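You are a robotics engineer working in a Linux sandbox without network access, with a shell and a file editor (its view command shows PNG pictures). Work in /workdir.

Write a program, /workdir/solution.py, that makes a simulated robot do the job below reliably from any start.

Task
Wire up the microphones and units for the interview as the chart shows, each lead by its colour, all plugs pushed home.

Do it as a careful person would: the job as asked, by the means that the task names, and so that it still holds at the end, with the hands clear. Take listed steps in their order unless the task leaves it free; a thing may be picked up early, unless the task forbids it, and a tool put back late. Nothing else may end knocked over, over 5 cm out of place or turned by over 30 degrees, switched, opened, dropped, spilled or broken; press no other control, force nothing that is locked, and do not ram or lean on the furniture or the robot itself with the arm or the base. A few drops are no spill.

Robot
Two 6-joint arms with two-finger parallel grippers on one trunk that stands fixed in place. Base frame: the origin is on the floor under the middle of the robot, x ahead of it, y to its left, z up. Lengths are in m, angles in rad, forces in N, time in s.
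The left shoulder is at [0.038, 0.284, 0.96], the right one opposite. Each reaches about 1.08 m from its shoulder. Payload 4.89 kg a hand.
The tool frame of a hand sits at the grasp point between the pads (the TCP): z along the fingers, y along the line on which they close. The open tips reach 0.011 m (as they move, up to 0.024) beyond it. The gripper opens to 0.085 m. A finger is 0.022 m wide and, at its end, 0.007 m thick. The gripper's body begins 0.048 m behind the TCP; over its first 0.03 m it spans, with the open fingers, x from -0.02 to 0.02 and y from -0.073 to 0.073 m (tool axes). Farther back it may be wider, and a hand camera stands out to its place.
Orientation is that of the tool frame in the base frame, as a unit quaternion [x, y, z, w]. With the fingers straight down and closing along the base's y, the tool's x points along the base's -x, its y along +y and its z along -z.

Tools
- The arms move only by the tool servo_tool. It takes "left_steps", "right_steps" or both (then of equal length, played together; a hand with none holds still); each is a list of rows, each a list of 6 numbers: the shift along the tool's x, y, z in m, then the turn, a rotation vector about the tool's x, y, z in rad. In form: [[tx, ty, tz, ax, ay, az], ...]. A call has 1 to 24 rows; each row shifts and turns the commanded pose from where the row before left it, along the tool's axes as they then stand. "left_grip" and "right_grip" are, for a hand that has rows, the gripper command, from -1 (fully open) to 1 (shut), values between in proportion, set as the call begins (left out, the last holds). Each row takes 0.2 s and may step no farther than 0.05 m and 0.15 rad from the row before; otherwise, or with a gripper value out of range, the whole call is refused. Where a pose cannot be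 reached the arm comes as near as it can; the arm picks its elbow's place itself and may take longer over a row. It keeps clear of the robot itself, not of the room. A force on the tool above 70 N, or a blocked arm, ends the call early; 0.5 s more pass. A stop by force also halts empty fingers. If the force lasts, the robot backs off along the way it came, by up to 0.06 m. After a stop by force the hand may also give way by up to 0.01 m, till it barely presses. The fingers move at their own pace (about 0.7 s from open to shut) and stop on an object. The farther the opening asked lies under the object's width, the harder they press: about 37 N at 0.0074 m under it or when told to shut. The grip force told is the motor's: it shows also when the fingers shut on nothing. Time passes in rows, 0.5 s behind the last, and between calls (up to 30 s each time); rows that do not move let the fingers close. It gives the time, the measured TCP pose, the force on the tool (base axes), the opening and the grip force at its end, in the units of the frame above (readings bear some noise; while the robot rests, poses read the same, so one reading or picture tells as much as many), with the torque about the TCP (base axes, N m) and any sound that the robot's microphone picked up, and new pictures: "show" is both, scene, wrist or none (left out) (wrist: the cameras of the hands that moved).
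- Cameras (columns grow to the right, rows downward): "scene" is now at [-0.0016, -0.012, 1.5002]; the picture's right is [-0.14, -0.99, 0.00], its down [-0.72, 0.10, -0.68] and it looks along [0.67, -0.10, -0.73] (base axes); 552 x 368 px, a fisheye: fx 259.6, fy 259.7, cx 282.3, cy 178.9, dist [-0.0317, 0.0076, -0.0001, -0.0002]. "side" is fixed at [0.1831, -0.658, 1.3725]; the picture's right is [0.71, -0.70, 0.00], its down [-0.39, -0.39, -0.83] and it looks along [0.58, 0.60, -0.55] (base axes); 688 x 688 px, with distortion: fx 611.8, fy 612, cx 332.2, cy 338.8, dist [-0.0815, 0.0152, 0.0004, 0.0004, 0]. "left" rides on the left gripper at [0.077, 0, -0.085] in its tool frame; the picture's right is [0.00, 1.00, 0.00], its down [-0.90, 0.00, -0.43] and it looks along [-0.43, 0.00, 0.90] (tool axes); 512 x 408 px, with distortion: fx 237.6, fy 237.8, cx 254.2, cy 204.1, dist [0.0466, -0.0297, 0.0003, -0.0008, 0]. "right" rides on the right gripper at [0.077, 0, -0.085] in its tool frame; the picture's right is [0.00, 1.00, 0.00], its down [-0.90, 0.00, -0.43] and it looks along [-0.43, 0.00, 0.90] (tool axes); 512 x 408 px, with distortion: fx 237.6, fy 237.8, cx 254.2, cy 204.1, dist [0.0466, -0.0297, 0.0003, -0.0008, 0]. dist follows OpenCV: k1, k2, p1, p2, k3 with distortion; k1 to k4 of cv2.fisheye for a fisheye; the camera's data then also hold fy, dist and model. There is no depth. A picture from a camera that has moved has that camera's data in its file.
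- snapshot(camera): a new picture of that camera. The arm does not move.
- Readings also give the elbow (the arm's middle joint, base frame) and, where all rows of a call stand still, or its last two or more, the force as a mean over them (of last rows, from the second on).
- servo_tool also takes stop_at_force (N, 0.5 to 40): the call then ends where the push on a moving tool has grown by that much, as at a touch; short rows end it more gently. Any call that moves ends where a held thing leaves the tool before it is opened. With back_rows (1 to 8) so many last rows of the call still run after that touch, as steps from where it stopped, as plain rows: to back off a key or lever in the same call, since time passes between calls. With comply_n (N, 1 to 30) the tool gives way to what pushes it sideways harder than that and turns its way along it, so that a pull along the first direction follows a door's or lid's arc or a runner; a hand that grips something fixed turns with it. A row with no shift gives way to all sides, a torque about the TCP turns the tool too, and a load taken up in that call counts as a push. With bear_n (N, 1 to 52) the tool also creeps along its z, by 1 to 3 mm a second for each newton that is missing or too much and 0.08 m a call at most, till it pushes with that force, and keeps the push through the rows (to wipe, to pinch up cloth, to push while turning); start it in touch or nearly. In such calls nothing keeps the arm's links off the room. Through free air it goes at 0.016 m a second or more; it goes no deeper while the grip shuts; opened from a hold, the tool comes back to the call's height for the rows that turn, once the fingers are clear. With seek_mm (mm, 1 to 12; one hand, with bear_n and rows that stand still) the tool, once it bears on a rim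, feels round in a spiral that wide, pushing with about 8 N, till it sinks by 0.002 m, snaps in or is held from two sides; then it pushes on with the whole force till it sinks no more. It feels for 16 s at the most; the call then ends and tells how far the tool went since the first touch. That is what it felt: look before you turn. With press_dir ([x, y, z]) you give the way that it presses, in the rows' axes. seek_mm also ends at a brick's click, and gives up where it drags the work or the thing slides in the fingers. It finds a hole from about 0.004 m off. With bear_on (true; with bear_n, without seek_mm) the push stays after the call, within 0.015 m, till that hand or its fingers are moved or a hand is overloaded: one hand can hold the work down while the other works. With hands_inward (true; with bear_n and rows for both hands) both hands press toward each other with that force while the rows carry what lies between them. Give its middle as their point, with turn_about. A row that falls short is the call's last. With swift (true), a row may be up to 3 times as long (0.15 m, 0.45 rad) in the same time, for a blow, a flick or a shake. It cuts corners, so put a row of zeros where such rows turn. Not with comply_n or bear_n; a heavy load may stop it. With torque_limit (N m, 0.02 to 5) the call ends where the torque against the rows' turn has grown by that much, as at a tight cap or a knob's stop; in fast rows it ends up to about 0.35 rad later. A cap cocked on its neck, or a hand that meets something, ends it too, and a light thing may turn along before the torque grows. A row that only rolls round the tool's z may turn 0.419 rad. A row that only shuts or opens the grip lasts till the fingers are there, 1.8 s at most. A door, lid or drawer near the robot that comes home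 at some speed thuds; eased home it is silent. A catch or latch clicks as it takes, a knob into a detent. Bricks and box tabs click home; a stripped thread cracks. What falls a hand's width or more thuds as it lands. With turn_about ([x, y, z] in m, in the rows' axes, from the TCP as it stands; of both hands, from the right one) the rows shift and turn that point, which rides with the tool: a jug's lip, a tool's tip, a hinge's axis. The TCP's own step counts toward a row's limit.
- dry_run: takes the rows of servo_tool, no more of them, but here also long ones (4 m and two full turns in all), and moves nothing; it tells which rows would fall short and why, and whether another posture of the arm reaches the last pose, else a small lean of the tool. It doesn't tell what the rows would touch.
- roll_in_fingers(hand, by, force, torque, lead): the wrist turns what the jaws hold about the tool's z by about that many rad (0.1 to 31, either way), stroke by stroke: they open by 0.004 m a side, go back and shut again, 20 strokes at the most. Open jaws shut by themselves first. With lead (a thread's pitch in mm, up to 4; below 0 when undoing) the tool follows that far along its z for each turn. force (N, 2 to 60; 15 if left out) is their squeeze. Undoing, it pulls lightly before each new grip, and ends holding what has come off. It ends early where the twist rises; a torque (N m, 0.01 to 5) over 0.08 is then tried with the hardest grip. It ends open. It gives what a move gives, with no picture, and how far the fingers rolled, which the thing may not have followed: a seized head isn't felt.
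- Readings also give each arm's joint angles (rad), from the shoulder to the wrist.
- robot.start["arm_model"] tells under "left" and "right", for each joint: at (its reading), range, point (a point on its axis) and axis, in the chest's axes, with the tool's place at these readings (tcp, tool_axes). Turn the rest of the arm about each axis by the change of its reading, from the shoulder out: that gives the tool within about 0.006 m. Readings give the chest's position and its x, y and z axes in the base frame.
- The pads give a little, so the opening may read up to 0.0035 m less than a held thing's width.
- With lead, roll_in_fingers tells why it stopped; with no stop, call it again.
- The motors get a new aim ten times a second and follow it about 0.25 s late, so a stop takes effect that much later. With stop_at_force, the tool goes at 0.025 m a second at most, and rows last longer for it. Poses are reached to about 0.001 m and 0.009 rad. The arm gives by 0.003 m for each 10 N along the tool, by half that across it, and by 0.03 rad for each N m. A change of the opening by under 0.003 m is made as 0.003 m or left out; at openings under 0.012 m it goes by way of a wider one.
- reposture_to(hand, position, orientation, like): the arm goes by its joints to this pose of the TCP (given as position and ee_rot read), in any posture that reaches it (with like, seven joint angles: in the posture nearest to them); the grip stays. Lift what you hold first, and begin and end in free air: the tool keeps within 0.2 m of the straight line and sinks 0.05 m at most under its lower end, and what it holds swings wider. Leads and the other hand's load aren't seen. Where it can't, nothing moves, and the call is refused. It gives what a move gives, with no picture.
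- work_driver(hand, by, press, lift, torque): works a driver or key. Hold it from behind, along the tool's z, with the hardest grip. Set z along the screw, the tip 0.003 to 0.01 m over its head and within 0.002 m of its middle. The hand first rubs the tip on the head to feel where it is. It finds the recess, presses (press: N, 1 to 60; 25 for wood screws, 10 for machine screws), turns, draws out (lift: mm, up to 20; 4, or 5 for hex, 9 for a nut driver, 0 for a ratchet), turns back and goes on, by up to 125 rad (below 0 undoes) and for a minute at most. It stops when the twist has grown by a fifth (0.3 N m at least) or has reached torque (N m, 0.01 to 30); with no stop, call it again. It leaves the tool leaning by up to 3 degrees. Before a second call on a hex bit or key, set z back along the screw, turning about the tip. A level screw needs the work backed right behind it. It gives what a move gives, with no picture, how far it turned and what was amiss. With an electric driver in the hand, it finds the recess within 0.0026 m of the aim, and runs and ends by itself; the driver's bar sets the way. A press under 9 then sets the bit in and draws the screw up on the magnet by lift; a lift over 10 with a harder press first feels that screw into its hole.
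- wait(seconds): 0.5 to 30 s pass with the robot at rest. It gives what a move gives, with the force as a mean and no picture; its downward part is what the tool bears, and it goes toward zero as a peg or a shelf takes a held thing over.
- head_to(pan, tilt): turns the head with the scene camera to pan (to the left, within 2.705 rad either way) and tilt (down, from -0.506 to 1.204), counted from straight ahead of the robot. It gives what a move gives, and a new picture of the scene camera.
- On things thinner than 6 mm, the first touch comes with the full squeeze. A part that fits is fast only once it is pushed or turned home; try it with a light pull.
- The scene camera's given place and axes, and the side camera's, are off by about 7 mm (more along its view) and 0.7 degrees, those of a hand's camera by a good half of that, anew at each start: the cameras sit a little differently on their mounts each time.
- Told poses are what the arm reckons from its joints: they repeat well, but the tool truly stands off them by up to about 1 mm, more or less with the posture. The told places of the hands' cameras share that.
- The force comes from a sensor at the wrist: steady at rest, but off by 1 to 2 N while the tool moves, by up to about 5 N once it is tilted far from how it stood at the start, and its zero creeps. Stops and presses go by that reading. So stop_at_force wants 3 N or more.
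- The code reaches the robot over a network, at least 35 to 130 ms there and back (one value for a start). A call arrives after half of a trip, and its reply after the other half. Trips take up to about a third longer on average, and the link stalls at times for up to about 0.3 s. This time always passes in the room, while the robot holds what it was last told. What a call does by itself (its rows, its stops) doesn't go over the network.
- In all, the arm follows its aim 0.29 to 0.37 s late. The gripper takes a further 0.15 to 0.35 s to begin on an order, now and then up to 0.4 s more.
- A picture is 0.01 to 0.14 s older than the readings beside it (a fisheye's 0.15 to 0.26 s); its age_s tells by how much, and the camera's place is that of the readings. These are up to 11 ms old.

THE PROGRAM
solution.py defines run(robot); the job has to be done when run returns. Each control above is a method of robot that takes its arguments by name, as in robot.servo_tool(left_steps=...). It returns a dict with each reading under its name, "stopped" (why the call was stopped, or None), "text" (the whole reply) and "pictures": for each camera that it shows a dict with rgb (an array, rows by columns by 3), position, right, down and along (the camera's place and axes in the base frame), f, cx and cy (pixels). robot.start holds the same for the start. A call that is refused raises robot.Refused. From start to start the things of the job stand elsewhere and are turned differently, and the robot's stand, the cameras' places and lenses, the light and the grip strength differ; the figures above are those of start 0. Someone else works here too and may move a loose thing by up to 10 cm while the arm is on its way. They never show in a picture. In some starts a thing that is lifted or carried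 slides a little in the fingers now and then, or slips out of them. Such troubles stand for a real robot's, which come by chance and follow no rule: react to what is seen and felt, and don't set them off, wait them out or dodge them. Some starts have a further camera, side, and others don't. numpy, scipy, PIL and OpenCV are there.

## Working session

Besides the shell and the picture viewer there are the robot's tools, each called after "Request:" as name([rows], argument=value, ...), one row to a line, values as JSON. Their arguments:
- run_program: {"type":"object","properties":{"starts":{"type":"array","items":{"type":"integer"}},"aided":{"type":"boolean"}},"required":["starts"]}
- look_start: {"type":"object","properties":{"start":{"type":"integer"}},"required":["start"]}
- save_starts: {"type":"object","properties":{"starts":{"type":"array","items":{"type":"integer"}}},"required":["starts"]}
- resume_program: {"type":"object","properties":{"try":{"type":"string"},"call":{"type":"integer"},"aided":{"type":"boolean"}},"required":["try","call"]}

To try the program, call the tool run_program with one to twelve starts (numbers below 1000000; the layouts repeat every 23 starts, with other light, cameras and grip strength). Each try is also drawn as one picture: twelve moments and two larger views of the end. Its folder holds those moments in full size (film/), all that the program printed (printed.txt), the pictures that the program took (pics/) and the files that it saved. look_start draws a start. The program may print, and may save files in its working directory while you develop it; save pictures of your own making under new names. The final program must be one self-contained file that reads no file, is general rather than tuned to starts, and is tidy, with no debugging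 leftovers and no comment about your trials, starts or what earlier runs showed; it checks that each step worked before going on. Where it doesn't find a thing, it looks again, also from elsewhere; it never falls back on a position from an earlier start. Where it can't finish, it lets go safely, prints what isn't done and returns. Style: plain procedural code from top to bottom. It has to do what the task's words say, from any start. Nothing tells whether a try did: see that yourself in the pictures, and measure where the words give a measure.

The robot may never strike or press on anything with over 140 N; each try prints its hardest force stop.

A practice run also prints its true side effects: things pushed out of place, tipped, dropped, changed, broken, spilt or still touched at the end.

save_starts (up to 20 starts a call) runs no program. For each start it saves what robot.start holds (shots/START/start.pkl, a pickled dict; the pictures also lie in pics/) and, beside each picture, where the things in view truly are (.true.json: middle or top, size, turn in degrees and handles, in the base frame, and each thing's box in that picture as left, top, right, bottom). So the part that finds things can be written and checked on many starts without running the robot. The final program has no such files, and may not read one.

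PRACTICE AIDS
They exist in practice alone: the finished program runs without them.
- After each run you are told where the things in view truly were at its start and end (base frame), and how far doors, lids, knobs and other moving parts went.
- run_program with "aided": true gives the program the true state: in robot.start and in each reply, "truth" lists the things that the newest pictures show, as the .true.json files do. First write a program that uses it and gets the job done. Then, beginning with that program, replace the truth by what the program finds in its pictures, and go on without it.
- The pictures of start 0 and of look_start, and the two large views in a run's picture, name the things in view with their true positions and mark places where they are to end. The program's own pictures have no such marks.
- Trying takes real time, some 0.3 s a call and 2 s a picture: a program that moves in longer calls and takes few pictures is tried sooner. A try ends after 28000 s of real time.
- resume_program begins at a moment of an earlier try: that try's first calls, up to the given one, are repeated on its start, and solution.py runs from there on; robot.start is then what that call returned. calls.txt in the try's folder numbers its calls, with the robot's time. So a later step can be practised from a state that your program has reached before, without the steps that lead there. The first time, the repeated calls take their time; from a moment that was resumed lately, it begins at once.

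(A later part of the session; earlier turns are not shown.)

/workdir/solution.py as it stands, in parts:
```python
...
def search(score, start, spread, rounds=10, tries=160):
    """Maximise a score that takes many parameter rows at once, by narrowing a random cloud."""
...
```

Request:
run_program(starts=[46,47,48,49,51,53,60,62,66,68,50,56])

```text
start 46: the program ran to its end; ended at 725 s after 376 calls; force stops 0; side effects: none; picture: runs/012_start46/film.png
truly, at the start (base frame, m): red patch lead middle [0.812, 0.305, 0.744]; red microphone plug middle [0.789, 0.163, 0.75], turned 179.0 degrees; red microphone plug middle [0.827, 0.162, 0.75], turned -1.0 degrees; yellow patch lead middle [0.735, 0.288, 0.744]; yellow microphone plug middle [0.718, 0.146, 0.75], turned 0.0 degrees; yellow microphone plug middle [0.752, 0.146, 0.75], turned -180.0 degrees; green patch lead middle [0.663, 0.281, 0.744]; green microphone plug middle [0.644, 0.139, 0.75], turned -1.0 degrees; green microphone plug middle [0.675, 0.138, 0.75], turned 179.0 degrees; blue patch lead middle [0.799, -0.383, 0.743]; blue jack plug middle [0.788, -0.246, 0.747], turned -3.0 degrees; blue jack plug middle [0.823, -0.248, 0.747], turned 176.0 degrees; white patch lead middle [0.739, -0.401, 0.743]; white jack plug middle [0.717, -0.265, 0.747], turned -179.0 degrees; white jack plug middle [0.752, -0.263, 0.747], turned 2.0 degrees; orange patch lead middle [0.635, -0.374, 0.743]
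truly, at the end (base frame, m): red patch lead middle [0.878, 0.124, 0.935]; red microphone plug middle [0.87, 0.072, 0.8], turned 126.0 degrees; red microphone plug middle [0.894, 0.16, 0.8], turned -155.0 degrees; yellow patch lead middle [0.855, 0.144, 0.905]; yellow microphone plug middle [0.871, 0.028, 0.8], turned 126.0 degrees; yellow microphone plug middle [0.878, 0.252, 0.8], turned -171.0 degrees; green patch lead middle [0.854, 0.184, 0.845]; green microphone plug middle [0.871, -0.016, 0.8], turned 139.0 degrees; green microphone plug middle [0.872, 0.359, 0.8], turned 174.0 degrees; blue patch lead middle [0.891, -0.148, 0.907]; blue jack plug middle [0.871, -0.06, 0.791], turned 55.0 degrees; blue jack plug middle [0.884, -0.235, 0.791], turned 4.0 degrees; white patch lead middle [0.86, -0.224, 0.878]; white jack plug middle [0.872, -0.104, 0.791], turned 101.0 degrees; white jack plug middle [0.895, -0.333, 0.791], turned 11.0 degrees; orange patch lead middle [0.942, -0.412, 0.905]
CPU 92 END 725 seated 14 {'---': 14, 'PINCH': 0, 'cone': 1, 'SHORT': 0, 'box again': 0, 'HEARD': 0, 'GONE': 0, 'UPRIGHT': 0, 'no clear': 0}

start 47: the program ran to its end; ended at 754 s after 381 calls; force stops 0; side effects: none; picture: runs/012_start47/film.png
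truly, at the start (base frame, m): red patch lead middle [0.81, 0.356, 0.744]; red microphone plug middle [0.787, 0.213, 0.75], turned 179.0 degrees; red microphone plug middle [0.826, 0.212, 0.75], turned -1.0 degrees; yellow patch lead middle [0.735, 0.338, 0.744]; yellow microphone plug middle [0.718, 0.196, 0.75], turned 0.0 degrees; yellow microphone plug middle [0.752, 0.196, 0.75], turned -180.0 degrees; green patch lead middle [0.676, 0.388, 0.744]; green microphone plug middle [0.644, 0.248, 0.75], turned -7.0 degrees; green microphone plug middle [0.675, 0.245, 0.75], turned 173.0 degrees; blue patch lead middle [0.854, -0.318, 0.774]; blue jack plug middle [0.806, -0.207, 0.747], turned -177.0 degrees; blue jack plug middle [0.839, -0.204, 0.747], turned 5.0 degrees; white patch lead middle [0.725, -0.369, 0.744]; white jack plug middle [0.715, -0.231, 0.747], turned 179.0 degrees; white jack plug middle [0.752, -0.232, 0.747], turned 175.0 degrees; orange patch lead middle [0.682, -0.373, 0.744]
truly, at the end (base frame, m): red patch lead middle [0.969, 0.174, 0.888]; red microphone plug middle [0.89, 0.217, 0.8], turned 169.0 degrees; red microphone plug middle [0.896, 0.118, 0.8], turned -156.0 degrees; yellow patch lead middle [0.878, 0.21, 0.834]; yellow microphone plug middle [0.9, 0.074, 0.801], turned 110.0 degrees; yellow microphone plug middle [0.882, 0.306, 0.8], turned 171.0 degrees; green patch lead middle [0.887, 0.228, 0.858]; green microphone plug middle [0.904, 0.03, 0.8], turned 142.0 degrees; green microphone plug middle [0.91, 0.407, 0.8], turned 179.0 degrees; blue patch lead middle [0.914, -0.099, 0.814]; blue jack plug middle [0.909, -0.014, 0.791], turned 105.0 degrees; blue jack plug middle [0.915, -0.204, 0.791], turned -9.0 degrees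; white patch lead middle [0.888, -0.204, 0.859]; white jack plug middle [0.913, -0.058, 0.791], turned 151.0 degrees; white jack plug middle [0.874, -0.295, 0.791], turned 80.0 degrees; orange patch lead middle [0.899, -0.299, 0.864]
CPU 99 END 754 seated 14 {'---': 15, 'PINCH': 1, 'cone': 1, 'SHORT': 0, 'box again': 0, 'HEARD': 0, 'GONE': 0, 'UPRIGHT': 0, 'no clear': 0}

start 48: the program ran to its end; ended at 735 s after 370 calls; force stops 0; side effects: none; picture: runs/012_start48/film.png
truly, at the start (base frame, m): red patch lead middle [0.805, 0.289, 0.744]; red microphone plug middle [0.786, 0.146, 0.75], turned 180.0 degrees; red microphone plug middle [0.824, 0.146, 0.75], turned 0.0 degrees; yellow patch lead middle [0.735, 0.288, 0.744]; yellow microphone plug middle [0.718, 0.146, 0.75], turned 0.0 degrees; yellow microphone plug middle [0.752, 0.146, 0.75], turned -180.0 degrees; green patch lead middle [0.696, 0.339, 0.745]; green microphone plug middle [0.638, 0.206, 0.75], turned 163.0 degrees; green microphone plug middle [0.672, 0.197, 0.75], turned 168.0 degrees; blue patch lead middle [0.811, -0.377, 0.743]; blue jack plug middle [0.787, -0.241, 0.747], turned 3.0 degrees; blue jack plug middle [0.822, -0.24, 0.747], turned -178.0 degrees; white patch lead middle [0.735, -0.379, 0.743]; white jack plug middle [0.718, -0.242, 0.747], turned 179.0 degrees; white jack plug middle [0.752, -0.242, 0.747], turned 0.0 degrees; orange patch lead middle [0.664, -0.428, 0.743]
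truly, at the end (base frame, m): red patch lead middle [0.956, 0.107, 0.912]; red microphone plug middle [0.892, 0.062, 0.8], turned 126.0 degrees; red microphone plug middle [0.89, 0.144, 0.8], turned -163.0 degrees; yellow patch lead middle [0.89, 0.157, 0.836]; yellow microphone plug middle [0.891, 0.018, 0.8], turned 93.0 degrees; yellow microphone plug middle [0.943, 0.244, 0.8], turned 167.0 degrees; green patch lead middle [0.904, 0.174, 0.862]; green microphone plug middle [0.889, -0.026, 0.8], turned 142.0 degrees; green microphone plug middle [0.949, 0.355, 0.801], turned 167.0 degrees; blue patch lead middle [0.898, -0.158, 0.909]; blue jack plug middle [0.887, -0.07, 0.791], turned 74.0 degrees; blue jack plug middle [0.899, -0.242, 0.791], turned 5.0 degrees; white patch lead middle [0.859, -0.252, 0.828]; white jack plug middle [0.886, -0.114, 0.791], turned 77.0 degrees; white jack plug middle [0.88, -0.342, 0.791], turned -2.0 degrees; orange patch lead middle [0.945, -0.426, 0.901]
CPU 97 END 735 seated 14 {'---': 15, 'PINCH': 1, 'cone': 0, 'SHORT': 0, 'box again': 0, 'HEARD': 0, 'GONE': 0, 'UPRIGHT': 0, 'no clear': 0}

start 49: the program ran to its end; ended at 691 s after 354 calls; force stops 0; side effects: none; picture: runs/012_start49/film.png
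truly, at the start (base frame, m): red patch lead middle [0.805, 0.339, 0.744]; red microphone plug middle [0.786, 0.196, 0.75], turned 180.0 degrees; red microphone plug middle [0.824, 0.196, 0.75], turned 0.0 degrees; yellow patch lead middle [0.735, 0.338, 0.744]; yellow microphone plug middle [0.718, 0.196, 0.75], turned 0.0 degrees; yellow microphone plug middle [0.752, 0.196, 0.75], turned -180.0 degrees; green patch lead middle [0.672, 0.372, 0.744]; green microphone plug middle [0.647, 0.231, 0.75], turned -4.0 degrees; green microphone plug middle [0.678, 0.229, 0.75], turned 176.0 degrees; blue patch lead middle [0.805, -0.329, 0.743]; blue jack plug middle [0.787, -0.192, 0.747], turned 0.0 degrees; blue jack plug middle [0.823, -0.192, 0.747], turned 179.0 degrees; white patch lead middle [0.74, -0.32, 0.743]; white jack plug middle [0.716, -0.184, 0.747], turned -178.0 degrees; white jack plug middle [0.751, -0.182, 0.747], turned 3.0 degrees; orange patch lead middle [0.641, -0.309, 0.743]
truly, at the end (base frame, m): red patch lead middle [0.899, 0.163, 0.936]; red microphone plug middle [0.871, 0.119, 0.8], turned 118.0 degrees; red microphone plug middle [0.898, 0.205, 0.801], turned -155.0 degrees; yellow patch lead middle [0.861, 0.22, 0.816]; yellow microphone plug middle [0.873, 0.076, 0.8], turned 108.0 degrees; yellow microphone plug middle [0.872, 0.31, 0.8], turned 174.0 degrees; green patch lead middle [0.864, 0.227, 0.851]; green microphone plug middle [0.874, 0.032, 0.8], turned 133.0 degrees; green microphone plug middle [0.899, 0.396, 0.8], turned 169.0 degrees; blue patch lead middle [0.89, -0.113, 0.9]; blue jack plug middle [0.876, -0.013, 0.791], turned 36.0 degrees; blue jack plug middle [0.94, -0.191, 0.791], turned -1.0 degrees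; white patch lead middle [0.867, -0.198, 0.819]; white jack plug middle [0.878, -0.057, 0.791], turned 80.0 degrees; white jack plug middle [0.871, -0.287, 0.791], turned -1.0 degrees; orange patch lead middle [0.932, -0.359, 0.913]
CPU 89 END 691 seated 14 {'---': 14, 'PINCH': 0, 'cone': 0, 'SHORT': 0, 'box again': 0, 'HEARD': 0, 'GONE': 0, 'UPRIGHT': 0, 'no clear': 0}

start 51: the program ran to its end; ended at 703 s after 359 calls; force stops 0; side effects: none; picture: runs/012_start51/film.png
truly, at the start (base frame, m): red patch lead middle [0.805, 0.289, 0.744]; red microphone plug middle [0.786, 0.146, 0.75], turned 180.0 degrees; red microphone plug middle [0.824, 0.146, 0.75], turned 0.0 degrees; yellow patch lead middle [0.735, 0.288, 0.744]; yellow microphone plug middle [0.718, 0.146, 0.75], turned 0.0 degrees; yellow microphone plug middle [0.752, 0.146, 0.75], turned -180.0 degrees; green patch lead middle [0.628, 0.327, 0.744]; green microphone plug middle [0.634, 0.184, 0.75], turned 8.0 degrees; green microphone plug middle [0.664, 0.188, 0.75], turned -172.0 degrees; blue patch lead middle [0.808, -0.392, 0.743]; blue jack plug middle [0.79, -0.255, 0.747], turned 0.0 degrees; blue jack plug middle [0.825, -0.255, 0.747], turned 179.0 degrees; white patch lead middle [0.727, -0.406, 0.743]; white jack plug middle [0.712, -0.268, 0.747], turned 178.0 degrees; white jack plug middle [0.747, -0.269, 0.747], turned -1.0 degrees; orange patch lead middle [0.647, -0.387, 0.743]
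truly, at the end (base frame, m): red patch lead middle [0.911, 0.112, 0.932]; red microphone plug middle [0.875, 0.062, 0.8], turned 129.0 degrees; red microphone plug middle [0.89, 0.16, 0.8], turned -153.0 degrees; yellow patch lead middle [0.85, 0.164, 0.827]; yellow microphone plug middle [0.876, 0.018, 0.8], turned 126.0 degrees; yellow microphone plug middle [0.891, 0.253, 0.8], turned 178.0 degrees; green patch lead middle [0.865, 0.175, 0.856]; green microphone plug middle [0.878, -0.026, 0.8], turned 149.0 degrees; green microphone plug middle [0.896, 0.357, 0.8], turned 170.0 degrees; blue patch lead middle [0.905, -0.16, 0.905]; blue jack plug middle [0.879, -0.07, 0.791], turned 75.0 degrees; blue jack plug middle [0.891, -0.248, 0.791], turned 5.0 degrees; white patch lead middle [0.869, -0.238, 0.869]; white jack plug middle [0.881, -0.114, 0.791], turned 131.0 degrees; white jack plug middle [0.91, -0.348, 0.791], turned 1.0 degrees; orange patch lead middle [0.966, -0.42, 0.912]
CPU 92 END 703 seated 14 {'---': 14, 'PINCH': 0, 'cone': 0, 'SHORT': 0, 'box again': 0, 'HEARD': 0, 'GONE': 0, 'UPRIGHT': 0, 'no clear': 0}

start 53: the program ran to its end; ended at 772 s after 372 calls; force stops 0; side effects: none; picture: runs/012_start53/film.png
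truly, at the start (base frame, m): red patch lead middle [0.821, 0.296, 0.744]; red microphone plug middle [0.796, 0.153, 0.75], turned 178.0 degrees; red microphone plug middle [0.835, 0.152, 0.75], turned -2.0 degrees; yellow patch lead middle [0.731, 0.288, 0.744]; yellow microphone plug middle [0.719, 0.145, 0.75], turned 2.0 degrees; yellow microphone plug middle [0.753, 0.146, 0.75], turned -178.0 degrees; green patch lead middle [0.65, 0.315, 0.744]; green microphone plug middle [0.641, 0.172, 0.75], turned 3.0 degrees; green microphone plug middle [0.672, 0.173, 0.75], turned -177.0 degrees; blue patch lead middle [0.804, -0.404, 0.743]; blue jack plug middle [0.795, -0.266, 0.747], turned -3.0 degrees; blue jack plug middle [0.83, -0.268, 0.747], turned 176.0 degrees; white patch lead middle [0.728, -0.376, 0.744]; white jack plug middle [0.719, -0.238, 0.747], turned 176.0 degrees; white jack plug middle [0.754, -0.24, 0.747], turned 175.0 degrees; orange patch lead middle [0.684, -0.415, 0.745]
truly, at the end (base frame, m): red patch lead middle [0.905, 0.12, 0.934]; red microphone plug middle [0.876, 0.071, 0.8], turned 122.0 degrees; red microphone plug middle [0.902, 0.166, 0.8], turned -161.0 degrees; yellow patch lead middle [0.851, 0.174, 0.828]; yellow microphone plug middle [0.878, 0.027, 0.8], turned 140.0 degrees; yellow microphone plug middle [0.898, 0.262, 0.8], turned 174.0 degrees; green patch lead middle [0.859, 0.184, 0.854]; green microphone plug middle [0.881, -0.017, 0.8], turned 138.0 degrees; green microphone plug middle [0.879, 0.365, 0.8], turned 169.0 degrees; blue patch lead middle [0.91, -0.155, 0.902]; blue jack plug middle [0.884, -0.061, 0.791], turned 56.0 degrees; blue jack plug middle [0.891, -0.246, 0.791], turned 0.0 degrees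; white patch lead middle [0.892, -0.269, 0.828]; white jack plug middle [0.907, -0.346, 0.791], turned 176.0 degrees; white jack plug middle [0.886, -0.105, 0.791], turned -169.0 degrees; orange patch lead middle [0.909, -0.416, 0.811]
CPU 100 END 772 seated 14 {'---': 15, 'PINCH': 0, 'cone': 0, 'SHORT': 0, 'box again': 0, 'HEARD': 0, 'GONE': 0, 'UPRIGHT': 0, 'no clear': 0}

start 60: the program ran to its end; ended at 697 s after 377 calls; force stops 0; side effects: none; picture: runs/012_start60/film.png
truly, at the start (base frame, m): red patch lead middle [0.805, 0.239, 0.744]; red microphone plug middle [0.786, 0.096, 0.75], turned 180.0 degrees; red microphone plug middle [0.824, 0.096, 0.75], turned 0.0 degrees; yellow patch lead middle [0.735, 0.238, 0.744]; yellow microphone plug middle [0.718, 0.096, 0.75], turned 0.0 degrees; yellow microphone plug middle [0.752, 0.096, 0.75], turned -180.0 degrees; green patch lead middle [0.664, 0.23, 0.744]; green microphone plug middle [0.645, 0.088, 0.75], turned -2.0 degrees; green microphone plug middle [0.676, 0.087, 0.75], turned 178.0 degrees; blue patch lead middle [0.832, -0.427, 0.743]; blue jack plug middle [0.802, -0.297, 0.747], turned 15.0 degrees; blue jack plug middle [0.836, -0.288, 0.747], turned -166.0 degrees; white patch lead middle [0.758, -0.323, 0.743]; white jack plug middle [0.729, -0.187, 0.747], turned -176.0 degrees; white jack plug middle [0.764, -0.184, 0.747], turned 5.0 degrees; orange patch lead middle [0.704, -0.422, 0.743]
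truly, at the end (base frame, m): red patch lead middle [0.944, 0.077, 0.93]; red microphone plug middle [0.925, 0.021, 0.8], turned 124.0 degrees; red microphone plug middle [0.895, 0.105, 0.8], turned -154.0 degrees; yellow patch lead middle [0.883, 0.105, 0.841]; yellow microphone plug middle [0.925, -0.023, 0.8], turned 132.0 degrees; yellow microphone plug middle [0.874, 0.205, 0.8], turned -168.0 degrees; green patch lead middle [0.899, 0.138, 0.853]; green microphone plug middle [0.925, -0.067, 0.8], turned 118.0 degrees; green microphone plug middle [0.943, 0.315, 0.8], turned 170.0 degrees; blue patch lead middle [0.954, -0.199, 0.899]; blue jack plug middle [0.925, -0.111, 0.791], turned 52.0 degrees; blue jack plug middle [0.908, -0.279, 0.791], turned 0.0 degrees; white patch lead middle [0.9, -0.29, 0.833]; white jack plug middle [0.926, -0.155, 0.791], turned 101.0 degrees; white jack plug middle [0.896, -0.391, 0.791], turned -14.0 degrees; orange patch lead middle [0.969, -0.456, 0.908]
CPU 89 END 697 seated 14 {'---': 14, 'PINCH': 0, 'cone': 1, 'SHORT': 4, 'box again': 0, 'HEARD': 0, 'GONE': 0, 'UPRIGHT': 0, 'no clear': 0}

start 62: the program ran to its end; ended at 742 s after 380 calls; force stops 0; side effects: none; picture: runs/012_start62/film.png
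truly, at the start (base frame, m): red patch lead middle [0.805, 0.289, 0.744]; red microphone plug middle [0.786, 0.146, 0.75], turned 180.0 degrees; red microphone plug middle [0.824, 0.146, 0.75], turned 0.0 degrees; yellow patch lead middle [0.735, 0.288, 0.744]; yellow microphone plug middle [0.718, 0.146, 0.75], turned 0.0 degrees; yellow microphone plug middle [0.752, 0.146, 0.75], turned -180.0 degrees; green patch lead middle [0.655, 0.295, 0.744]; green microphone plug middle [0.632, 0.153, 0.75], turned -3.0 degrees; green microphone plug middle [0.663, 0.152, 0.75], turned 177.0 degrees; blue patch lead middle [0.841, -0.393, 0.743]; blue jack plug middle [0.808, -0.273, 0.747], turned 30.0 degrees; blue jack plug middle [0.838, -0.256, 0.747], turned 29.0 degrees; white patch lead middle [0.742, -0.39, 0.743]; white jack plug middle [0.726, -0.252, 0.747], turned 82.0 degrees; white jack plug middle [0.761, -0.253, 0.747], turned 0.0 degrees; orange patch lead middle [0.615, -0.382, 0.742]
truly, at the end (base frame, m): red patch lead middle [0.938, 0.111, 0.928]; red microphone plug middle [0.897, 0.061, 0.801], turned 116.0 degrees; red microphone plug middle [0.897, 0.15, 0.8], turned -161.0 degrees; yellow patch lead middle [0.88, 0.156, 0.835]; yellow microphone plug middle [0.896, 0.016, 0.8], turned 99.0 degrees; yellow microphone plug middle [0.881, 0.255, 0.8], turned 175.0 degrees; green patch lead middle [0.877, 0.176, 0.852]; green microphone plug middle [0.895, -0.027, 0.8], turned 139.0 degrees; green microphone plug middle [0.893, 0.36, 0.8], turned 171.0 degrees; blue patch lead middle [0.892, -0.19, 0.834]; blue jack plug middle [0.922, -0.257, 0.791], turned 6.0 degrees; blue jack plug middle [0.894, -0.072, 0.791], turned -146.0 degrees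; white patch lead middle [0.873, -0.258, 0.824]; white jack plug middle [0.893, -0.116, 0.791], turned 79.0 degrees; white jack plug middle [0.893, -0.351, 0.791], turned -1.0 degrees; orange patch lead middle [0.958, -0.42, 0.909]
CPU 97 END 742 seated 14 {'---': 15, 'PINCH': 1, 'cone': 1, 'SHORT': 1, 'box again': 0, 'HEARD': 0, 'GONE': 0, 'UPRIGHT': 0, 'no clear': 0}

start 66: the program ran to its end; ended at 1008 s after 475 calls; force stops 0; side effects: none; picture: runs/012_start66/film.png
truly, at the start (base frame, m): red patch lead middle [0.805, 0.239, 0.744]; red microphone plug middle [0.786, 0.096, 0.75], turned 180.0 degrees; red microphone plug middle [0.824, 0.096, 0.75], turned 0.0 degrees; yellow patch lead middle [0.735, 0.238, 0.744]; yellow microphone plug middle [0.718, 0.096, 0.75], turned 0.0 degrees; yellow microphone plug middle [0.752, 0.096, 0.75], turned -180.0 degrees; green patch lead middle [0.639, 0.236, 0.744]; green microphone plug middle [0.632, 0.092, 0.75], turned 4.0 degrees; green microphone plug middle [0.663, 0.094, 0.75], turned -176.0 degrees; blue patch lead middle [0.819, -0.427, 0.744]; blue jack plug middle [0.812, -0.287, 0.747], turned 13.0 degrees; blue jack plug middle [0.843, -0.299, 0.749], turned -166.0 degrees; white patch lead middle [0.764, -0.436, 0.743]; white jack plug middle [0.722, -0.305, 0.747], turned -169.0 degrees; white jack plug middle [0.756, -0.298, 0.747], turned 5.0 degrees; orange patch lead middle [0.642, -0.44, 0.743]
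truly, at the end (base frame, m): red patch lead middle [0.95, 0.055, 0.906]; red microphone plug middle [0.872, 0.02, 0.8], turned 120.0 degrees; red microphone plug middle [0.889, 0.1, 0.8], turned -156.0 degrees; yellow patch lead middle [0.89, 0.122, 0.846]; yellow microphone plug middle [0.877, -0.024, 0.8], turned 105.0 degrees; yellow microphone plug middle [0.976, 0.197, 0.8], turned 173.0 degrees; green patch lead middle [0.874, 0.133, 0.858]; green microphone plug middle [0.881, -0.068, 0.8], turned 132.0 degrees; green microphone plug middle [0.902, 0.317, 0.8], turned -177.0 degrees; blue patch lead middle [0.903, -0.199, 0.916]; blue jack plug middle [0.885, -0.112, 0.791], turned 99.0 degrees; blue jack plug middle [0.9, -0.288, 0.791], turned -172.0 degrees; white patch lead middle [0.873, -0.29, 0.835]; white jack plug middle [0.89, -0.156, 0.791], turned 132.0 degrees; white jack plug middle [0.879, -0.386, 0.791], turned -3.0 degrees; orange patch lead middle [0.889, -0.45, 0.906]
CPU 174 END 1008 seated 14 {'---': 23, 'PINCH': 7, 'cone': 0, 'SHORT': 0, 'box again': 0, 'HEARD': 0, 'GONE': 0, 'UPRIGHT': 0, 'no clear': 0}

start 68: the program ran to its end; ended at 824 s after 390 calls; force stops 0; side effects: none; picture: runs/012_start68/film.png
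truly, at the start (base frame, m): red patch lead middle [0.816, 0.262, 0.744]; red microphone plug middle [0.788, 0.12, 0.75], turned 176.0 degrees; red microphone plug middle [0.826, 0.118, 0.75], turned -4.0 degrees; yellow patch lead middle [0.735, 0.238, 0.744]; yellow microphone plug middle [0.718, 0.096, 0.75], turned 0.0 degrees; yellow microphone plug middle [0.752, 0.096, 0.75], turned -180.0 degrees; green patch lead middle [0.656, 0.237, 0.744]; green microphone plug middle [0.643, 0.094, 0.75], turned 1.0 degrees; green microphone plug middle [0.675, 0.094, 0.75], turned -179.0 degrees; blue patch lead middle [0.804, -0.421, 0.743]; blue jack plug middle [0.786, -0.285, 0.747], turned 1.0 degrees; blue jack plug middle [0.821, -0.284, 0.747], turned 179.0 degrees; white patch lead middle [0.776, -0.417, 0.745]; white jack plug middle [0.737, -0.284, 0.747], turned 25.0 degrees; white jack plug middle [0.76, -0.285, 0.75], turned -86.0 degrees; orange patch lead middle [0.694, -0.424, 0.743]
truly, at the end (base frame, m): red patch lead middle [0.96, 0.068, 0.909]; red microphone plug middle [0.895, 0.02, 0.8], turned 122.0 degrees; red microphone plug middle [0.892, 0.105, 0.8], turned -163.0 degrees; yellow patch lead middle [0.896, 0.119, 0.835]; yellow microphone plug middle [0.895, -0.024, 0.8], turned 119.0 degrees; yellow microphone plug middle [0.958, 0.207, 0.801], turned 177.0 degrees; green patch lead middle [0.911, 0.128, 0.861]; green microphone plug middle [0.895, -0.068, 0.8], turned 145.0 degrees; green microphone plug middle [0.972, 0.3, 0.8], turned 169.0 degrees; blue patch lead middle [0.913, -0.2, 0.908]; blue jack plug middle [0.895, -0.112, 0.791], turned 60.0 degrees; blue jack plug middle [0.927, -0.285, 0.791], turned -1.0 degrees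; white patch lead middle [0.878, -0.28, 0.902]; white jack plug middle [0.895, -0.156, 0.791], turned -18.0 degrees; white jack plug middle [0.89, -0.385, 0.791], turned -175.0 degrees; orange patch lead middle [0.937, -0.449, 0.917]
CPU 119 END 824 seated 14 {'---': 16, 'PINCH': 2, 'cone': 0, 'SHORT': 1, 'box again': 0, 'HEARD': 0, 'GONE': 0, 'UPRIGHT': 0, 'no clear': 0}

start 50: the program ran to its end; ended at 805 s after 376 calls; force stops 0; side effects: none; picture: runs/012_start50/film.png
truly, at the start (base frame, m): red patch lead middle [0.805, 0.289, 0.744]; red microphone plug middle [0.786, 0.146, 0.75], turned 180.0 degrees; red microphone plug middle [0.824, 0.146, 0.75], turned 0.0 degrees; yellow patch lead middle [0.735, 0.288, 0.744]; yellow microphone plug middle [0.718, 0.146, 0.75], turned 0.0 degrees; yellow microphone plug middle [0.752, 0.146, 0.75], turned -180.0 degrees; green patch lead middle [0.668, 0.351, 0.744]; green microphone plug middle [0.645, 0.209, 0.75], turned -3.0 degrees; green microphone plug middle [0.676, 0.207, 0.75], turned 177.0 degrees; blue patch lead middle [0.81, -0.379, 0.743]; blue jack plug middle [0.799, -0.243, 0.747], turned 1.0 degrees; blue jack plug middle [0.834, -0.242, 0.747], turned -180.0 degrees; white patch lead middle [0.708, -0.4, 0.744]; white jack plug middle [0.719, -0.264, 0.747], turned 170.0 degrees; white jack plug middle [0.754, -0.267, 0.747], turned 167.0 degrees; orange patch lead middle [0.667, -0.397, 0.744]
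truly, at the end (base frame, m): red patch lead middle [0.943, 0.111, 0.917]; red microphone plug middle [0.877, 0.072, 0.8], turned 131.0 degrees; red microphone plug middle [0.893, 0.16, 0.8], turned -155.0 degrees; yellow patch lead middle [0.874, 0.176, 0.829]; yellow microphone plug middle [0.88, 0.028, 0.8], turned 103.0 degrees; yellow microphone plug middle [0.924, 0.268, 0.8], turned 178.0 degrees; green patch lead middle [0.881, 0.185, 0.853]; green microphone plug middle [0.885, -0.015, 0.8], turned 130.0 degrees; green microphone plug middle [0.909, 0.361, 0.8], turned 165.0 degrees; blue patch lead middle [0.9, -0.157, 0.903]; blue jack plug middle [0.889, -0.06, 0.791], turned 72.0 degrees; blue jack plug middle [0.913, -0.25, 0.791], turned -7.0 degrees; white patch lead middle [0.867, -0.255, 0.851]; white jack plug middle [0.893, -0.103, 0.791], turned 133.0 degrees; white jack plug middle [0.871, -0.346, 0.791], turned 79.0 degrees; orange patch lead middle [0.875, -0.357, 0.857]
CPU 115 END 805 seated 14 {'---': 16, 'PINCH': 2, 'cone': 0, 'SHORT': 1, 'box again': 0, 'HEARD': 0, 'GONE': 0, 'UPRIGHT': 0, 'no clear': 0}

start 56: the program ran to its end; ended at 771 s after 382 calls; force stops 0; side effects: none; picture: runs/012_start56/film.png
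truly, at the start (base frame, m): red patch lead middle [0.805, 0.289, 0.744]; red microphone plug middle [0.786, 0.146, 0.75], turned 180.0 degrees; red microphone plug middle [0.824, 0.146, 0.75], turned 0.0 degrees; yellow patch lead middle [0.735, 0.288, 0.744]; yellow microphone plug middle [0.718, 0.146, 0.75], turned 0.0 degrees; yellow microphone plug middle [0.752, 0.146, 0.75], turned -180.0 degrees; green patch lead middle [0.644, 0.283, 0.744]; green microphone plug middle [0.629, 0.14, 0.75], turned 0.0 degrees; green microphone plug middle [0.66, 0.14, 0.75], turned -180.0 degrees; blue patch lead middle [0.824, -0.392, 0.743]; blue jack plug middle [0.794, -0.258, 0.747], turned 6.0 degrees; blue jack plug middle [0.829, -0.255, 0.747], turned 8.0 degrees; white patch lead middle [0.726, -0.425, 0.743]; white jack plug middle [0.722, -0.287, 0.747], turned 174.0 degrees; white jack plug middle [0.757, -0.29, 0.747], turned -5.0 degrees; orange patch lead middle [0.62, -0.396, 0.743]
truly, at the end (base frame, m): red patch lead middle [0.938, 0.107, 0.914]; red microphone plug middle [0.867, 0.072, 0.8], turned 139.0 degrees; red microphone plug middle [0.888, 0.16, 0.8], turned -180.0 degrees; yellow patch lead middle [0.836, 0.167, 0.847]; yellow microphone plug middle [0.871, 0.029, 0.8], turned 146.0 degrees; yellow microphone plug middle [0.893, 0.247, 0.8], turned 177.0 degrees; green patch lead middle [0.851, 0.179, 0.844]; green microphone plug middle [0.874, -0.015, 0.8], turned 147.0 degrees; green microphone plug middle [0.879, 0.346, 0.8], turned 171.0 degrees; blue patch lead middle [0.89, -0.153, 0.906]; blue jack plug middle [0.878, -0.06, 0.791], turned 74.0 degrees; blue jack plug middle [0.905, -0.242, 0.791], turned 0.0 degrees; white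 patch lead middle [0.855, -0.227, 0.876]; white jack plug middle [0.882, -0.103, 0.791], turned 81.0 degrees; white jack plug middle [0.876, -0.344, 0.791], turned -10.0 degrees; orange patch lead middle [0.922, -0.405, 0.919]
CPU 93 END 771 seated 14 {'---': 14, 'PINCH': 0, 'cone': 2, 'SHORT': 0, 'box again': 0, 'HEARD': 0, 'GONE': 0, 'UPRIGHT': 0, 'no clear': 0}
```

```bash
cd /workdir && cp -r src old/src_v3 && cp solution.py old/solution_v3_dev.py
for s in 46 47 48 49 50 51 53 56 60 62 66 68; do echo == $s; grep "stands in" runs/012_start$s/notes.txt | awk '{print}' | python3 -c "
import sys,re
L=[l for l in sys.stdin]
print(' first', [re.findall(r'[\d.]+',l.split(')')[-1])[0] for l in L[:14]])
last={}
for l in L[14:]: last[re.search(r'\((.*)\)',l).group(1)]=(l.split()[0][1:],max(map(float,re.findall(r'-?\d+\.\d*',l.split(')')[-1]))))
print(' final',list(last.values()))
"; done; grep -c "True$" runs/012_start*/notes.txt
```

```text
== 46
 first ['1.1', '1.1', '1.06', '1.07', '1.09', '1.1', '1.1', '1.08', '1.1', '1.1', '1.01', '1.06', '0.76', '0.7']
 final [('373', 1.08), ('373', 1.1), ('373', 1.1), ('373', 1.08), ('373', 1.04), ('373', 1.01), ('373', 0.67), ('373', 0.97), ('375', 0.97), ('375', 1.08), ('375', 0.84), ('375', 1.05), ('375', 0.71), ('375', 1.03)]
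== 47
 first ['0.99', '0.98', '0.93', '0.99', '1.03', '0.98', '0.98', '0.95', '1.09', '1.04', '1.05', '1.05', '0.77', '0.62']
 final [('378', 1.02), ('378', 1.06), ('378', 1.1), ('378', 0.76), ('378', 0.93), ('378', 0.75), ('378', 0.6), ('378', 0.84), ('380', 0.74), ('380', 1.08), ('380', 0.7), ('380', 1.08), ('380', 1.01), ('380', 1.09)]
== 48
 first ['1.02', '1.09', '1.02', '1.07', '1.03', '1.06', '1.04', '1.06', '1.06', '1.04', '1.07', '1.03', '0.74', '0.63']
 final [('367', 1.07), ('367', 1.07), ('367', 1.06), ('367', 1.08), ('367', 1.04), ('367', 1.06), ('367', 0.72), ('367', 0.96), ('369', 0.85), ('369', 1.08), ('369', 0.85), ('369', 1.06), ('369', 1.07), ('369', 1.1)]
== 49
 first ['1.', '1.08', '0.99', '1.', '1.06', '1.01', '0.94', '0.87', '1.02', '0.99', '0.99', '0.99', '0.79', '0.6']
 final [('351', 1.04), ('351', 0.99), ('351', 1.04), ('351', 1.09), ('351', 1.09), ('351', 1.08), ('351', 0.68), ('351', 1.0), ('353', 0.89), ('353', 1.08), ('353', 0.55), ('353', 1.05), ('353', 0.7), ('353', 1.1)]
== 50
 first ['1.05', '1.09', '0.99', '1.06', '1.08', '1.06', '1.03', '1.07', '1.1', '1.', '1.06', '1.06', '0.74', '0.65']
 final [('372', 0.88), ('372', 1.09), ('372', 1.1), ('372', 0.75), ('372', 1.01), ('372', 0.49), ('373', 0.7), ('373', 1.07), ('375', 0.67), ('375', 1.08), ('375', 0.79), ('375', 1.01), ('375', 0.9), ('375', 1.07)]
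== 51
 first ['1.06', '1.08', '0.97', '1.04', '1.07', '1.04', '1.05', '1.07', '1.06', '1.05', '1.03', '1.09', '0.87', '0.63']
 final [('356', 0.7), ('356', 1.05), ('356', 1.07), ('356', 1.04), ('356', 1.02), ('356', 1.02), ('356', 0.69), ('356', 1.02), ('358', 0.67), ('358', 1.06), ('358', 0.69), ('358', 1.01), ('358', 1.02), ('358', 1.05)]
== 53
 first ['1.08', '1.11', '1.06', '1.06', '1.09', '1.06', '1.07', '1.05', '1.08', '1.05', '1.05', '1.09', '0.81', '0.66']
 final [('369', 0.84), ('369', 1.05), ('369', 1.09), ('369', 1.04), ('369', 0.95), ('369', 1.0), ('369', 0.64), ('369', 1.02), ('371', 1.05), ('371', 1.09), ('371', 0.83), ('371', 1.07), ('371', 0.93), ('371', 1.1)]
== 56
 first ['1.05', '1.08', '1.03', '1.01', '1.06', '1.02', '0.98', '1.01', '1.02', '1.04', '1.05', '1.08', '0.83', '0.59']
 final [('379', 0.76), ('379', 1.03), ('379', 0.64), ('379', 1.04), ('379', 1.05), ('379', 1.04), ('379', 0.7), ('379', 1.03), ('381', 0.87), ('381', 1.03), ('381', 0.8), ('381', 1.02), ('381', 0.86), ('381', 1.08)]
== 60
 first ['1.03', '1.05', '1.02', '1.05', '1.09', '1.01', '1.09', '1.07', '1.09', '1.03', '0.99', '1.08', '0.87', '0.73']
 final [('374', 1.04), ('374', 1.08), ('374', 1.1), ('374', 1.06), ('374', 1.03), ('374', 1.02), ('374', 0.76), ('374', 0.95), ('376', 0.73), ('376', 1.03), ('376', 0.94), ('376', 0.94), ('376', 0.95), ('376', 0.99)]
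== 62
 first ['0.99', '1.07', '0.96', '0.98', '1.05', '0.99', '1.02', '1.01', '1.03', '0.99', '0.99', '1.04', '0.84', '0.65']
 final [('377', 0.65), ('377', 1.02), ('377', 1.09), ('377', 1.08), ('377', 1.06), ('377', 1.04), ('377', 0.67), ('377', 1.07), ('379', 0.82), ('379', 1.04), ('379', 0.6), ('379', 1.02), ('379', 0.97), ('379', 1.08)]
== 66
 first ['1.05', '1.09', '1.04', '1.04', '1.06', '1.04', '1.08', '1.06', '0.97', '1.04', '1.02', '1.08', '0.87', '0.69']
 final [('472', 0.79), ('472', 1.06), ('472', 1.08), ('472', 1.03), ('472', 1.04), ('472', 1.01), ('472', 0.69), ('472', 1.06), ('474', 0.6), ('474', 1.09), ('474', 0.88), ('474', 1.06), ('474', 1.01), ('474', 1.1)]
== 68
 first ['1.07', '1.09', '1.02', '1.03', '1.1', '1.04', '0.98', '0.94', '1.06', '1.', '0.96', '1.05', '0.84', '0.57']
 final [('387', 0.95), ('387', 1.04), ('387', 1.04), ('387', 1.03), ('387', 0.99), ('387', 1.0), ('387', 0.64), ('387', 1.0), ('389', 0.77), ('389', 1.08), ('389', 0.64), ('389', 1.04), ('389', 1.04), ('389', 1.06)]
runs/012_start46/notes.txt:14
runs/012_start47/notes.txt:14
runs/012_start48/notes.txt:14
runs/012_start49/notes.txt:14
runs/012_start50/notes.txt:14
runs/012_start51/notes.txt:14
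runs/012_start53/notes.txt:14
runs/012_start56/notes.txt:14
runs/012_start60/notes.txt:13
runs/012_start62/notes.txt:14
runs/012_start66/notes.txt:14
runs/012_start68/notes.txt:14
```

```bash
cd /workdir && python3 dev/ns.py 012 66 47 68 50 from=blue | sed 's/<[0-9]* stands in[^>]*>//g' | cut -c1-330; grep -h "SHORT" runs/012_start*/notes.txt | cut -c1-260
```

```text
===== 66
157 blue: seen 1.07,1.06 close 0.844 -0.292 0.748 y68 d-0 f 1.08 <161 PINCH None ('jack [ 0.844 -0.292  0.748] yaw 68 dip -0 flat 1.08', 'lean 20 roll -7 depth 4.2 gap 19.8 flip co> |t5.5
166 blue: seen 1.07,1.07 close 0.844 -0.291 0.749 y70 d-6 A 1.09 <170 PINCH None ('cord [ 0.806 -0.402  0.743] yaw 83 dip 0 flat 0.00', 'lean 20 roll 0 depth 1.4 gap 18.5 cost 0.56> |t-0.7 g3.2 <177 resting [ 0.712 -0.402  0.748] 90 0.32>
182 blue: seen 0.96 close 0.754 -0.394 0.749 y78 d2 A 1.00 <190 PINCH lean 45 roll 0 depth 8.6 gap 23.8 CROWDED cost 4.00 ('cord [ 0.723 -0.497  0.749] yaw 72 dip 1 AIR 0.00'> |t-1.0 g3.2 <198 resting [ 0.682 -0.497  0.748] 90 0.22>
203 blue: seen 1.01,0.86 close 0.7 -0.526 0.748 y81 d-0 f 0.87 | amp IN L45 R0 6.1 23.8 CROWDED 4.35 4.7 |t4.2
212 blue: seen 1.11,1.00 close 0.679 -0.506 0.748 y99 d-0 f 1.03 | amp IN L45 R0 6.1 23.8 CROWDED 5.07 5.42 |t3.8
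221 blue: seen 1.10,1.00 close 0.708 -0.527 0.748 y72 d-0 f 1.01 | amp IN L45 R0 6.1 23.8 CROWDED 4.71 5.07 |t1.3 g14.0 ih [-1.1 0.7 4.8 0.4] 0.68 yaw0 c0.85 try-0.5 try-0.4 try-0.5 try6.4 . . SNAP15 
253 blue: seen 1.02 close 0.914 -0.319 0.782 y37 d-1 A 0.76 <261 PINCH None None>
261 blue: seen 1.01 close 0.915 -0.319 0.781 y38 d-0 A 0.76 <265 PINCH None None>
265 blue: seen 1.03 close 0.898 -0.338 0.769 y-82 d63 A 1.00 <271 PINCH None ('jack [ 0.898 -0.338  0.769] yaw -82 dip 63 AIR 1.00', 'lean 20 roll 7 depth 5.0 gap 19.8 flip cos> g14.0 <278 resting [ 0.712 -0.418  0.748] 270 0.65>
283 blue: seen 1.08 close 0.704 -0.413 0.748 y-122 d0 f 1.10 | mixer PHONES L24 R0 6.0 19.8 0.67 1.82 |t-0.8 g13.6 ih [-0.8 1. -4.1 0.3] 1.05 yaw0 c0.74 try5.8 . . . SNAP18 
308 purple: seen 1.10,1.10 close 0.686 -0.071 0.748 y102 d-0 f 1.10 | mixer RETURN L45 R0 6.1 23.8 0.00 0.35 |t-0.7 g14.0 ih [-1.7 0.3 0.2 1.6] 0.88 yaw0 c0.93 try5.1 . . . . SNAP21 
333 purple: seen 1.02 close 0.717 -0.069 0.748 y133 d-0 f 1.04 <337 PINCH None ('jack [ 0.717 -0.069  0.748] yaw 133 dip -0 flat 1.04', 'lean -20 roll 0 depth 6.2 gap 23.8 cost 0> |t-1.1 g14.0 <345 resting [ 0.682 -0.069  0.748] 90 0.35>
350 purple: seen 1.01 close 0.67 -0.077 0.753 y127 d-13 A 1.03 | link RETURN L38 R0 5.7 23.8 0.27 0.93 |t-0.8 g14.0 ih [-1.8 1.2 -1.1 0.1] 0.88 yaw0 c0.92 try6.2 . . . SNAP18 
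374 orange: seen 1.10,1.10 close 0.693 -0.301 0.748 y70 d-0 f 1.10 | link IN L45 R0 6.1 23.8 0.00 0.35 |t-0.7 g14.0 ih [-0.9 0.1 1.3 0.3] 0.81 yaw0 c0.95 try5.7 . . . SNAP18 
398 orange: seen 1.03 close 0.723 -0.403 0.748 y132 d8 A 1.08 | recorder OUT L45 R0 9.0 23.8 0.31 0.66 |t-0.9 g14.0 ih [-1.6 0.2 1.1 1.5] 1.04 yaw0 c0.87 try5.5 . . . . SNAP21 
423 white: seen 1.08,1.06 close 0.754 -0.29 0.748 y95 d-0 f 1.05 | recorder IN L45 R0 6.1 23.8 0.00 0.35 |t-0.8 g14.0 ih [-0. 0.5 1. 0.3] 0.98 yaw0 c0.96 try6.3 . . . SNAP18 
448 white: seen 1.01 close 0.706 -0.307 0.748 y132 d6 A 1.05 | mixer MAIN L45 R0 8.6 23.8 0.00 0.35 |t-0.9 g14.0 ih [-1.8 0.7 -0.7 0.8] 1.1 yaw0 c0.91 try6.7 . . SNAP15                             
===== 47
156 blue: seen 1.07,1.05 close 0.838 -0.196 0.748 y96 d-0 f 1.11 | amp IN L24 R-7 3.7 23.8 0.75 1.9 |t-1.2 g14.0 ih [-1.2 -1.1 -0.9 2.2] 0.96 yaw0 c0.71 try6.1 . . . SNAP18 
180 blue: seen 1.06 close 0.8 -0.197 0.743 y120 d3 A 1.10 | mixer PHONES L38 R0 3.1 23.8 0.40 1.06 |t-1.1 g14.0 ih [-2. 0.7 3.4 1.7] 1.08 yaw0 c0.89 try5.6 . . . SNAP18 
204 purple: seen 1.11,1.10 close 0.697 0.088 0.748 y79 d-0 f 1.11 | mixer RETURN L45 R0 6.1 23.8 0.00 0.35 |t-1.2 g14.0 ih [-1.3 -1. 0.1 1.3] 0.93 yaw0 c0.95 try6.2 . . . . . ih [-1.2 -0.5 -0.3 0.2] 0.71 <231 cone 0.0085 [1.4 1.  0.4]> . . . SNAP22 
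239 purple: seen 1.04 close 0.72 0.003 0.748 y123 d-0 f 1.08 | link RETURN L45 R-7 3.9 23.8 0.61 0.96 |t-1.5 g14.0 ih [-0.9 -1.1 1. 1.5] 0.91 yaw0 c0.95 try5.6 . . SNAP15 
262 orange: seen 1.19,1.09 close 0.666 -0.229 0.748 y102 d-0 f 1.11 | link IN L45 R0 6.1 23.8 0.26 0.61 |t0.2 g13.6 ih [-1.6 -1.4 0. 0.6] 0.78 yaw0 c0.94 try5.9 . . SNAP15 
285 orange: seen 1.01 close 0.699 -0.308 0.748 y141 d-0 f 1.08 | recorder OUT L45 R0 6.1 23.8 0.00 0.35 |t-1.1 g14.0 ih [-0.8 -1. 0.6 1.8] 0.98 yaw0 c0.96 try6.0 . . . SNAP18 
310 white: seen 0.90,0.81 close 0.773 -0.231 0.748 y115 d-0 f 0.79 <314 PINCH lean 45 roll -7 depth 3.6 gap 23.8 CROWDED cost 5.70 ('cord [ 0.789 -0.284  0.749] yaw 129 dip 1 AIR 0.0> |t-1.1 g3.9 <322 resting [ 0.766 -0.304  0.748] 90 0.3>
327 white: seen 1.01,0.84 close 0.745 -0.313 0.748 y111 d-0 f 0.93 | recorder IN L45 R7 3.8 19.8 1.24 1.59 |t-0.5 g13.6 ih [-1. -0.6 1.2 0.4] 0.87 yaw0 c0.96 try5.0 . . . SNAP18 
352 white: seen 0.88 close 0.727 -0.332 0.747 y179 d7 A 0.93 | mixer MAIN L45 R0 8.5 23.8 0.00 0.35 |t-1.0 g14.0 ih [-0. 0.1 -0.4 0.4] 1.06 yaw0 c0.9 try6.1 . . SNAP15                             
===== 68
159 blue: seen 1.05,0.94 close 0.821 -0.276 0.748 y92 d-0 f 1.09 | amp IN L38 R0 6.2 23.8 0.00 0.66 |t-0.9 g14.0 ih [-1. -1.1 0.6 1.5] 0.81 yaw0 c0.72 try6.3 . . SNAP15 
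182 blue: seen 0.82 close 0.781 -0.27 0.747 y147 d8 A 1.01 | mixer PHONES L45 R0 9.0 23.8 0.10 0.45 |t-0.7 g14.0 ih [-0.8 -0.2 0.3 0.2] 0.94 yaw0 c0.93 try5.5 . . . SNAP18 
206 purple: seen 1.10,1.09 close 0.728 -0.094 0.748 y61 d-0 f 1.10 | mixer RETURN L45 R0 6.1 23.8 0.05 0.41 |t-0.9 g14.0 ih [-1.3 -0.5 0.2 0.3] 0.87 yaw0 c0.91 try6.1 . . SNAP15 
229 purple: seen 1.10 close 0.702 -0.048 0.748 y119 d-0 f 1.07 | link RETURN L38 R0 6.2 23.8 0.22 0.88 |t-0.8 g13.6 ih [-0.6 -1.4 0.1 1. ] 0.8 yaw0 c0.92 try5.8 . . . . SNAP21 
254 orange: seen 1.09,1.09 close 0.669 -0.28 0.748 y100 d-0 f 1.10 | link IN L45 R0 6.0 19.8 0.44 0.8 |t0.1 g13.6 ih [-0. -0.2 8. 0.6] 0.69 ih [-0.4 -1.4 -4.7 -0.6] 0.67 yaw0 c0.92 try-0.4 try5.6 . . . SNAP18 
283 orange: seen 0.94 close 0.713 -0.402 0.748 y140 d-0 f 1.06 | recorder OUT L45 R0 6.1 23.8 0.00 0.35 |t-0.8 g14.0 ih [-0.3 -1.7 0.8 0.7] 0.83 yaw0 c0.92 try5.5 . . . SNAP18 
307 white: seen 0.99,0.99 close 0.757 -0.276 0.753 y94 d-9 A 0.96 <311 PINCH lean 45 roll 0 depth 7.4 gap 23.8 CROWDED cost 4.89 ('cord [ 0.778 -0.389  0.751] yaw 118 dip -8 AIR 0.0> |t-0.9 g3.5 <318 resting [ 0.739 -0.389  0.748] 90 0.27>
323 white: seen 1.00,0.83 close 0.77 -0.387 0.746 y75 d1 A 0.87 <327 PINCH lean 45 roll 0 depth 4.6 gap 23.8 CROWDED cost 5.28 ('cord [ 0.753 -0.456  0.745] yaw 68 dip 11 AIR 0.00> g3.2 <333 resting [ 0.724 -0.436  0.748] 90 0.24>
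338 white: seen 1.02,1.01 close 0.768 -0.43 0.748 y81 d-0 f 0.99 | recorder IN L45 R0 6.1 23.8 0.00 0.35 |t-0.9 g14.0 ih [-1.5 -0.1 -0.1 0.1] 0.76 yaw0 c0.92 try6.4 . . . SNAP18 
363 white: seen 0.85 close 0.72 -0.438 0.747 y156 d6 A 0.93 | mixer MAIN L45 R0 8.1 23.8 0.00 0.35 |t-1.0 g14.0 ih [-0.5 0. 0.4 0.3] 1.03 yaw0 c0.91 try5.4 . . SNAP15                             
===== 50
156 blue: seen 1.03,1.02 close 0.834 -0.234 0.748 y92 d-0 f 1.10 | amp IN L38 R-7 3.6 23.8 1.00 1.66 |t-1.0 g13.9 ih [-1.3 -0.6 0.3 1.6] 0.82 yaw0 c0.75 try5.7 . . . . SNAP21 
181 blue: seen 1.03 close 0.792 -0.234 0.751 y111 d15 A 1.11 | mixer PHONES L45 R0 9.0 23.8 0.00 0.35 g13.9 ih [-0.4 -0.3 0.5 0.7] 0.99 yaw0 c0.96 try5.5 . . SNAP15 
203 purple: seen 1.10,1.10 close 0.719 0.053 0.748 y86 d-0 f 1.10 | mixer RETURN L45 R0 6.1 23.8 0.13 0.49 |t-0.7 g13.6 ih [-1.3 -1.3 0.1 1.2] 0.89 yaw0 c0.94 try5.9 . . SNAP15 
226 purple: seen 1.05 close 0.712 -0.022 0.748 y119 d-0 f 1.10 | link RETURN L24 R-7 3.8 19.8 1.00 2.15 |t-1.2 g13.9 ih [-1. -1.1 -0.8 1.3] 0.89 yaw0 c0.93 try6.2 . . SNAP15 
249 orange: seen 1.10,1.09 close 0.674 -0.251 0.748 y93 d-0 f 1.10 | link IN L45 R0 6.1 23.8 0.12 0.47 |t-1.0 g13.6 ih [-0.8 -0.6 0.7 1.4] 0.75 yaw0 c0.96 try5.8 . . SNAP15 
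272 orange: seen 1.03 close 0.685 -0.347 0.748 y136 d-0 f 1.10 | recorder OUT L45 R0 6.1 23.8 0.10 0.45 |t-1.2 g13.9 ih [-0.9 -0.8 0.1 0.7] 0.99 yaw0 c0.95 try5.9 . . SNAP15 
295 white: seen 0.99,0.94 close 0.787 -0.268 0.748 y94 d-0 f 0.84 <299 PINCH lean 45 roll -7 depth 3.9 gap 23.8 CROWDED cost 5.80 ('cord [ 0.788 -0.306  0.748] yaw 94 dip 1 AIR 0.00> | recorder IN L45 R-7 3.9 23.8 CROWDED 5.80 6.15 |t3.2 SHORT@304!the held thing left the tool; the commanded pose is now the 
304 white: seen 1.02,1.01 close 0.761 -0.278 0.748 y117 d-0 f 1.01 <308 PINCH lean 38 roll 0 depth 6.2 gap 23.8 CROWDED cost 5.16 ('cord [ 0.787 -0.326  0.748] yaw 116 dip 2 AIR 0.00> |t-1.0 g4.0 <315 resting [ 0.746 -0.326  0.748] 90 0.27>
320 white: seen 1.07,1.02 close 0.745 -0.327 0.748 y89 d-0 f 1.02 | recorder IN L45 R7 3.8 19.8 1.32 1.67 |t-0.1 g13.9 ih [-0.3 -0.3 0.5 1.1] 0.87 yaw0 c0.95 try6.4 . . . . SNAP21 
345 white: seen 1.03 close 0.748 -0.297 0.748 y132 d9 A 1.02 | mixer MAIN L45 R0 9.0 23.8 0.00 0.35 |t-1.1 g13.9 ih [-0.4 -0.3 -0.1 0.4] 1.03 yaw0 c0.95 try5.9 . . . . SNAP21                              
[304 643s] FELL SHORT False ['stopped in row 2 (right hand): the held thing left the tool; the commanded pose is now the measured one']
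[12 34s] FELL SHORT False []
[15 39s] FELL SHORT False []
[19 44s] FELL SHORT True []
[22 46s] FELL SHORT True []
[193 391s] FELL SHORT False ['hardest press of base, trunk or arm so far: 79 N', 'stops so far: 1', 'stopped in row 3 (right hand): the arm was blocked (forearm on something outside); the commanded pose is now the measured one']
[15 45s] FELL SHORT False []
```

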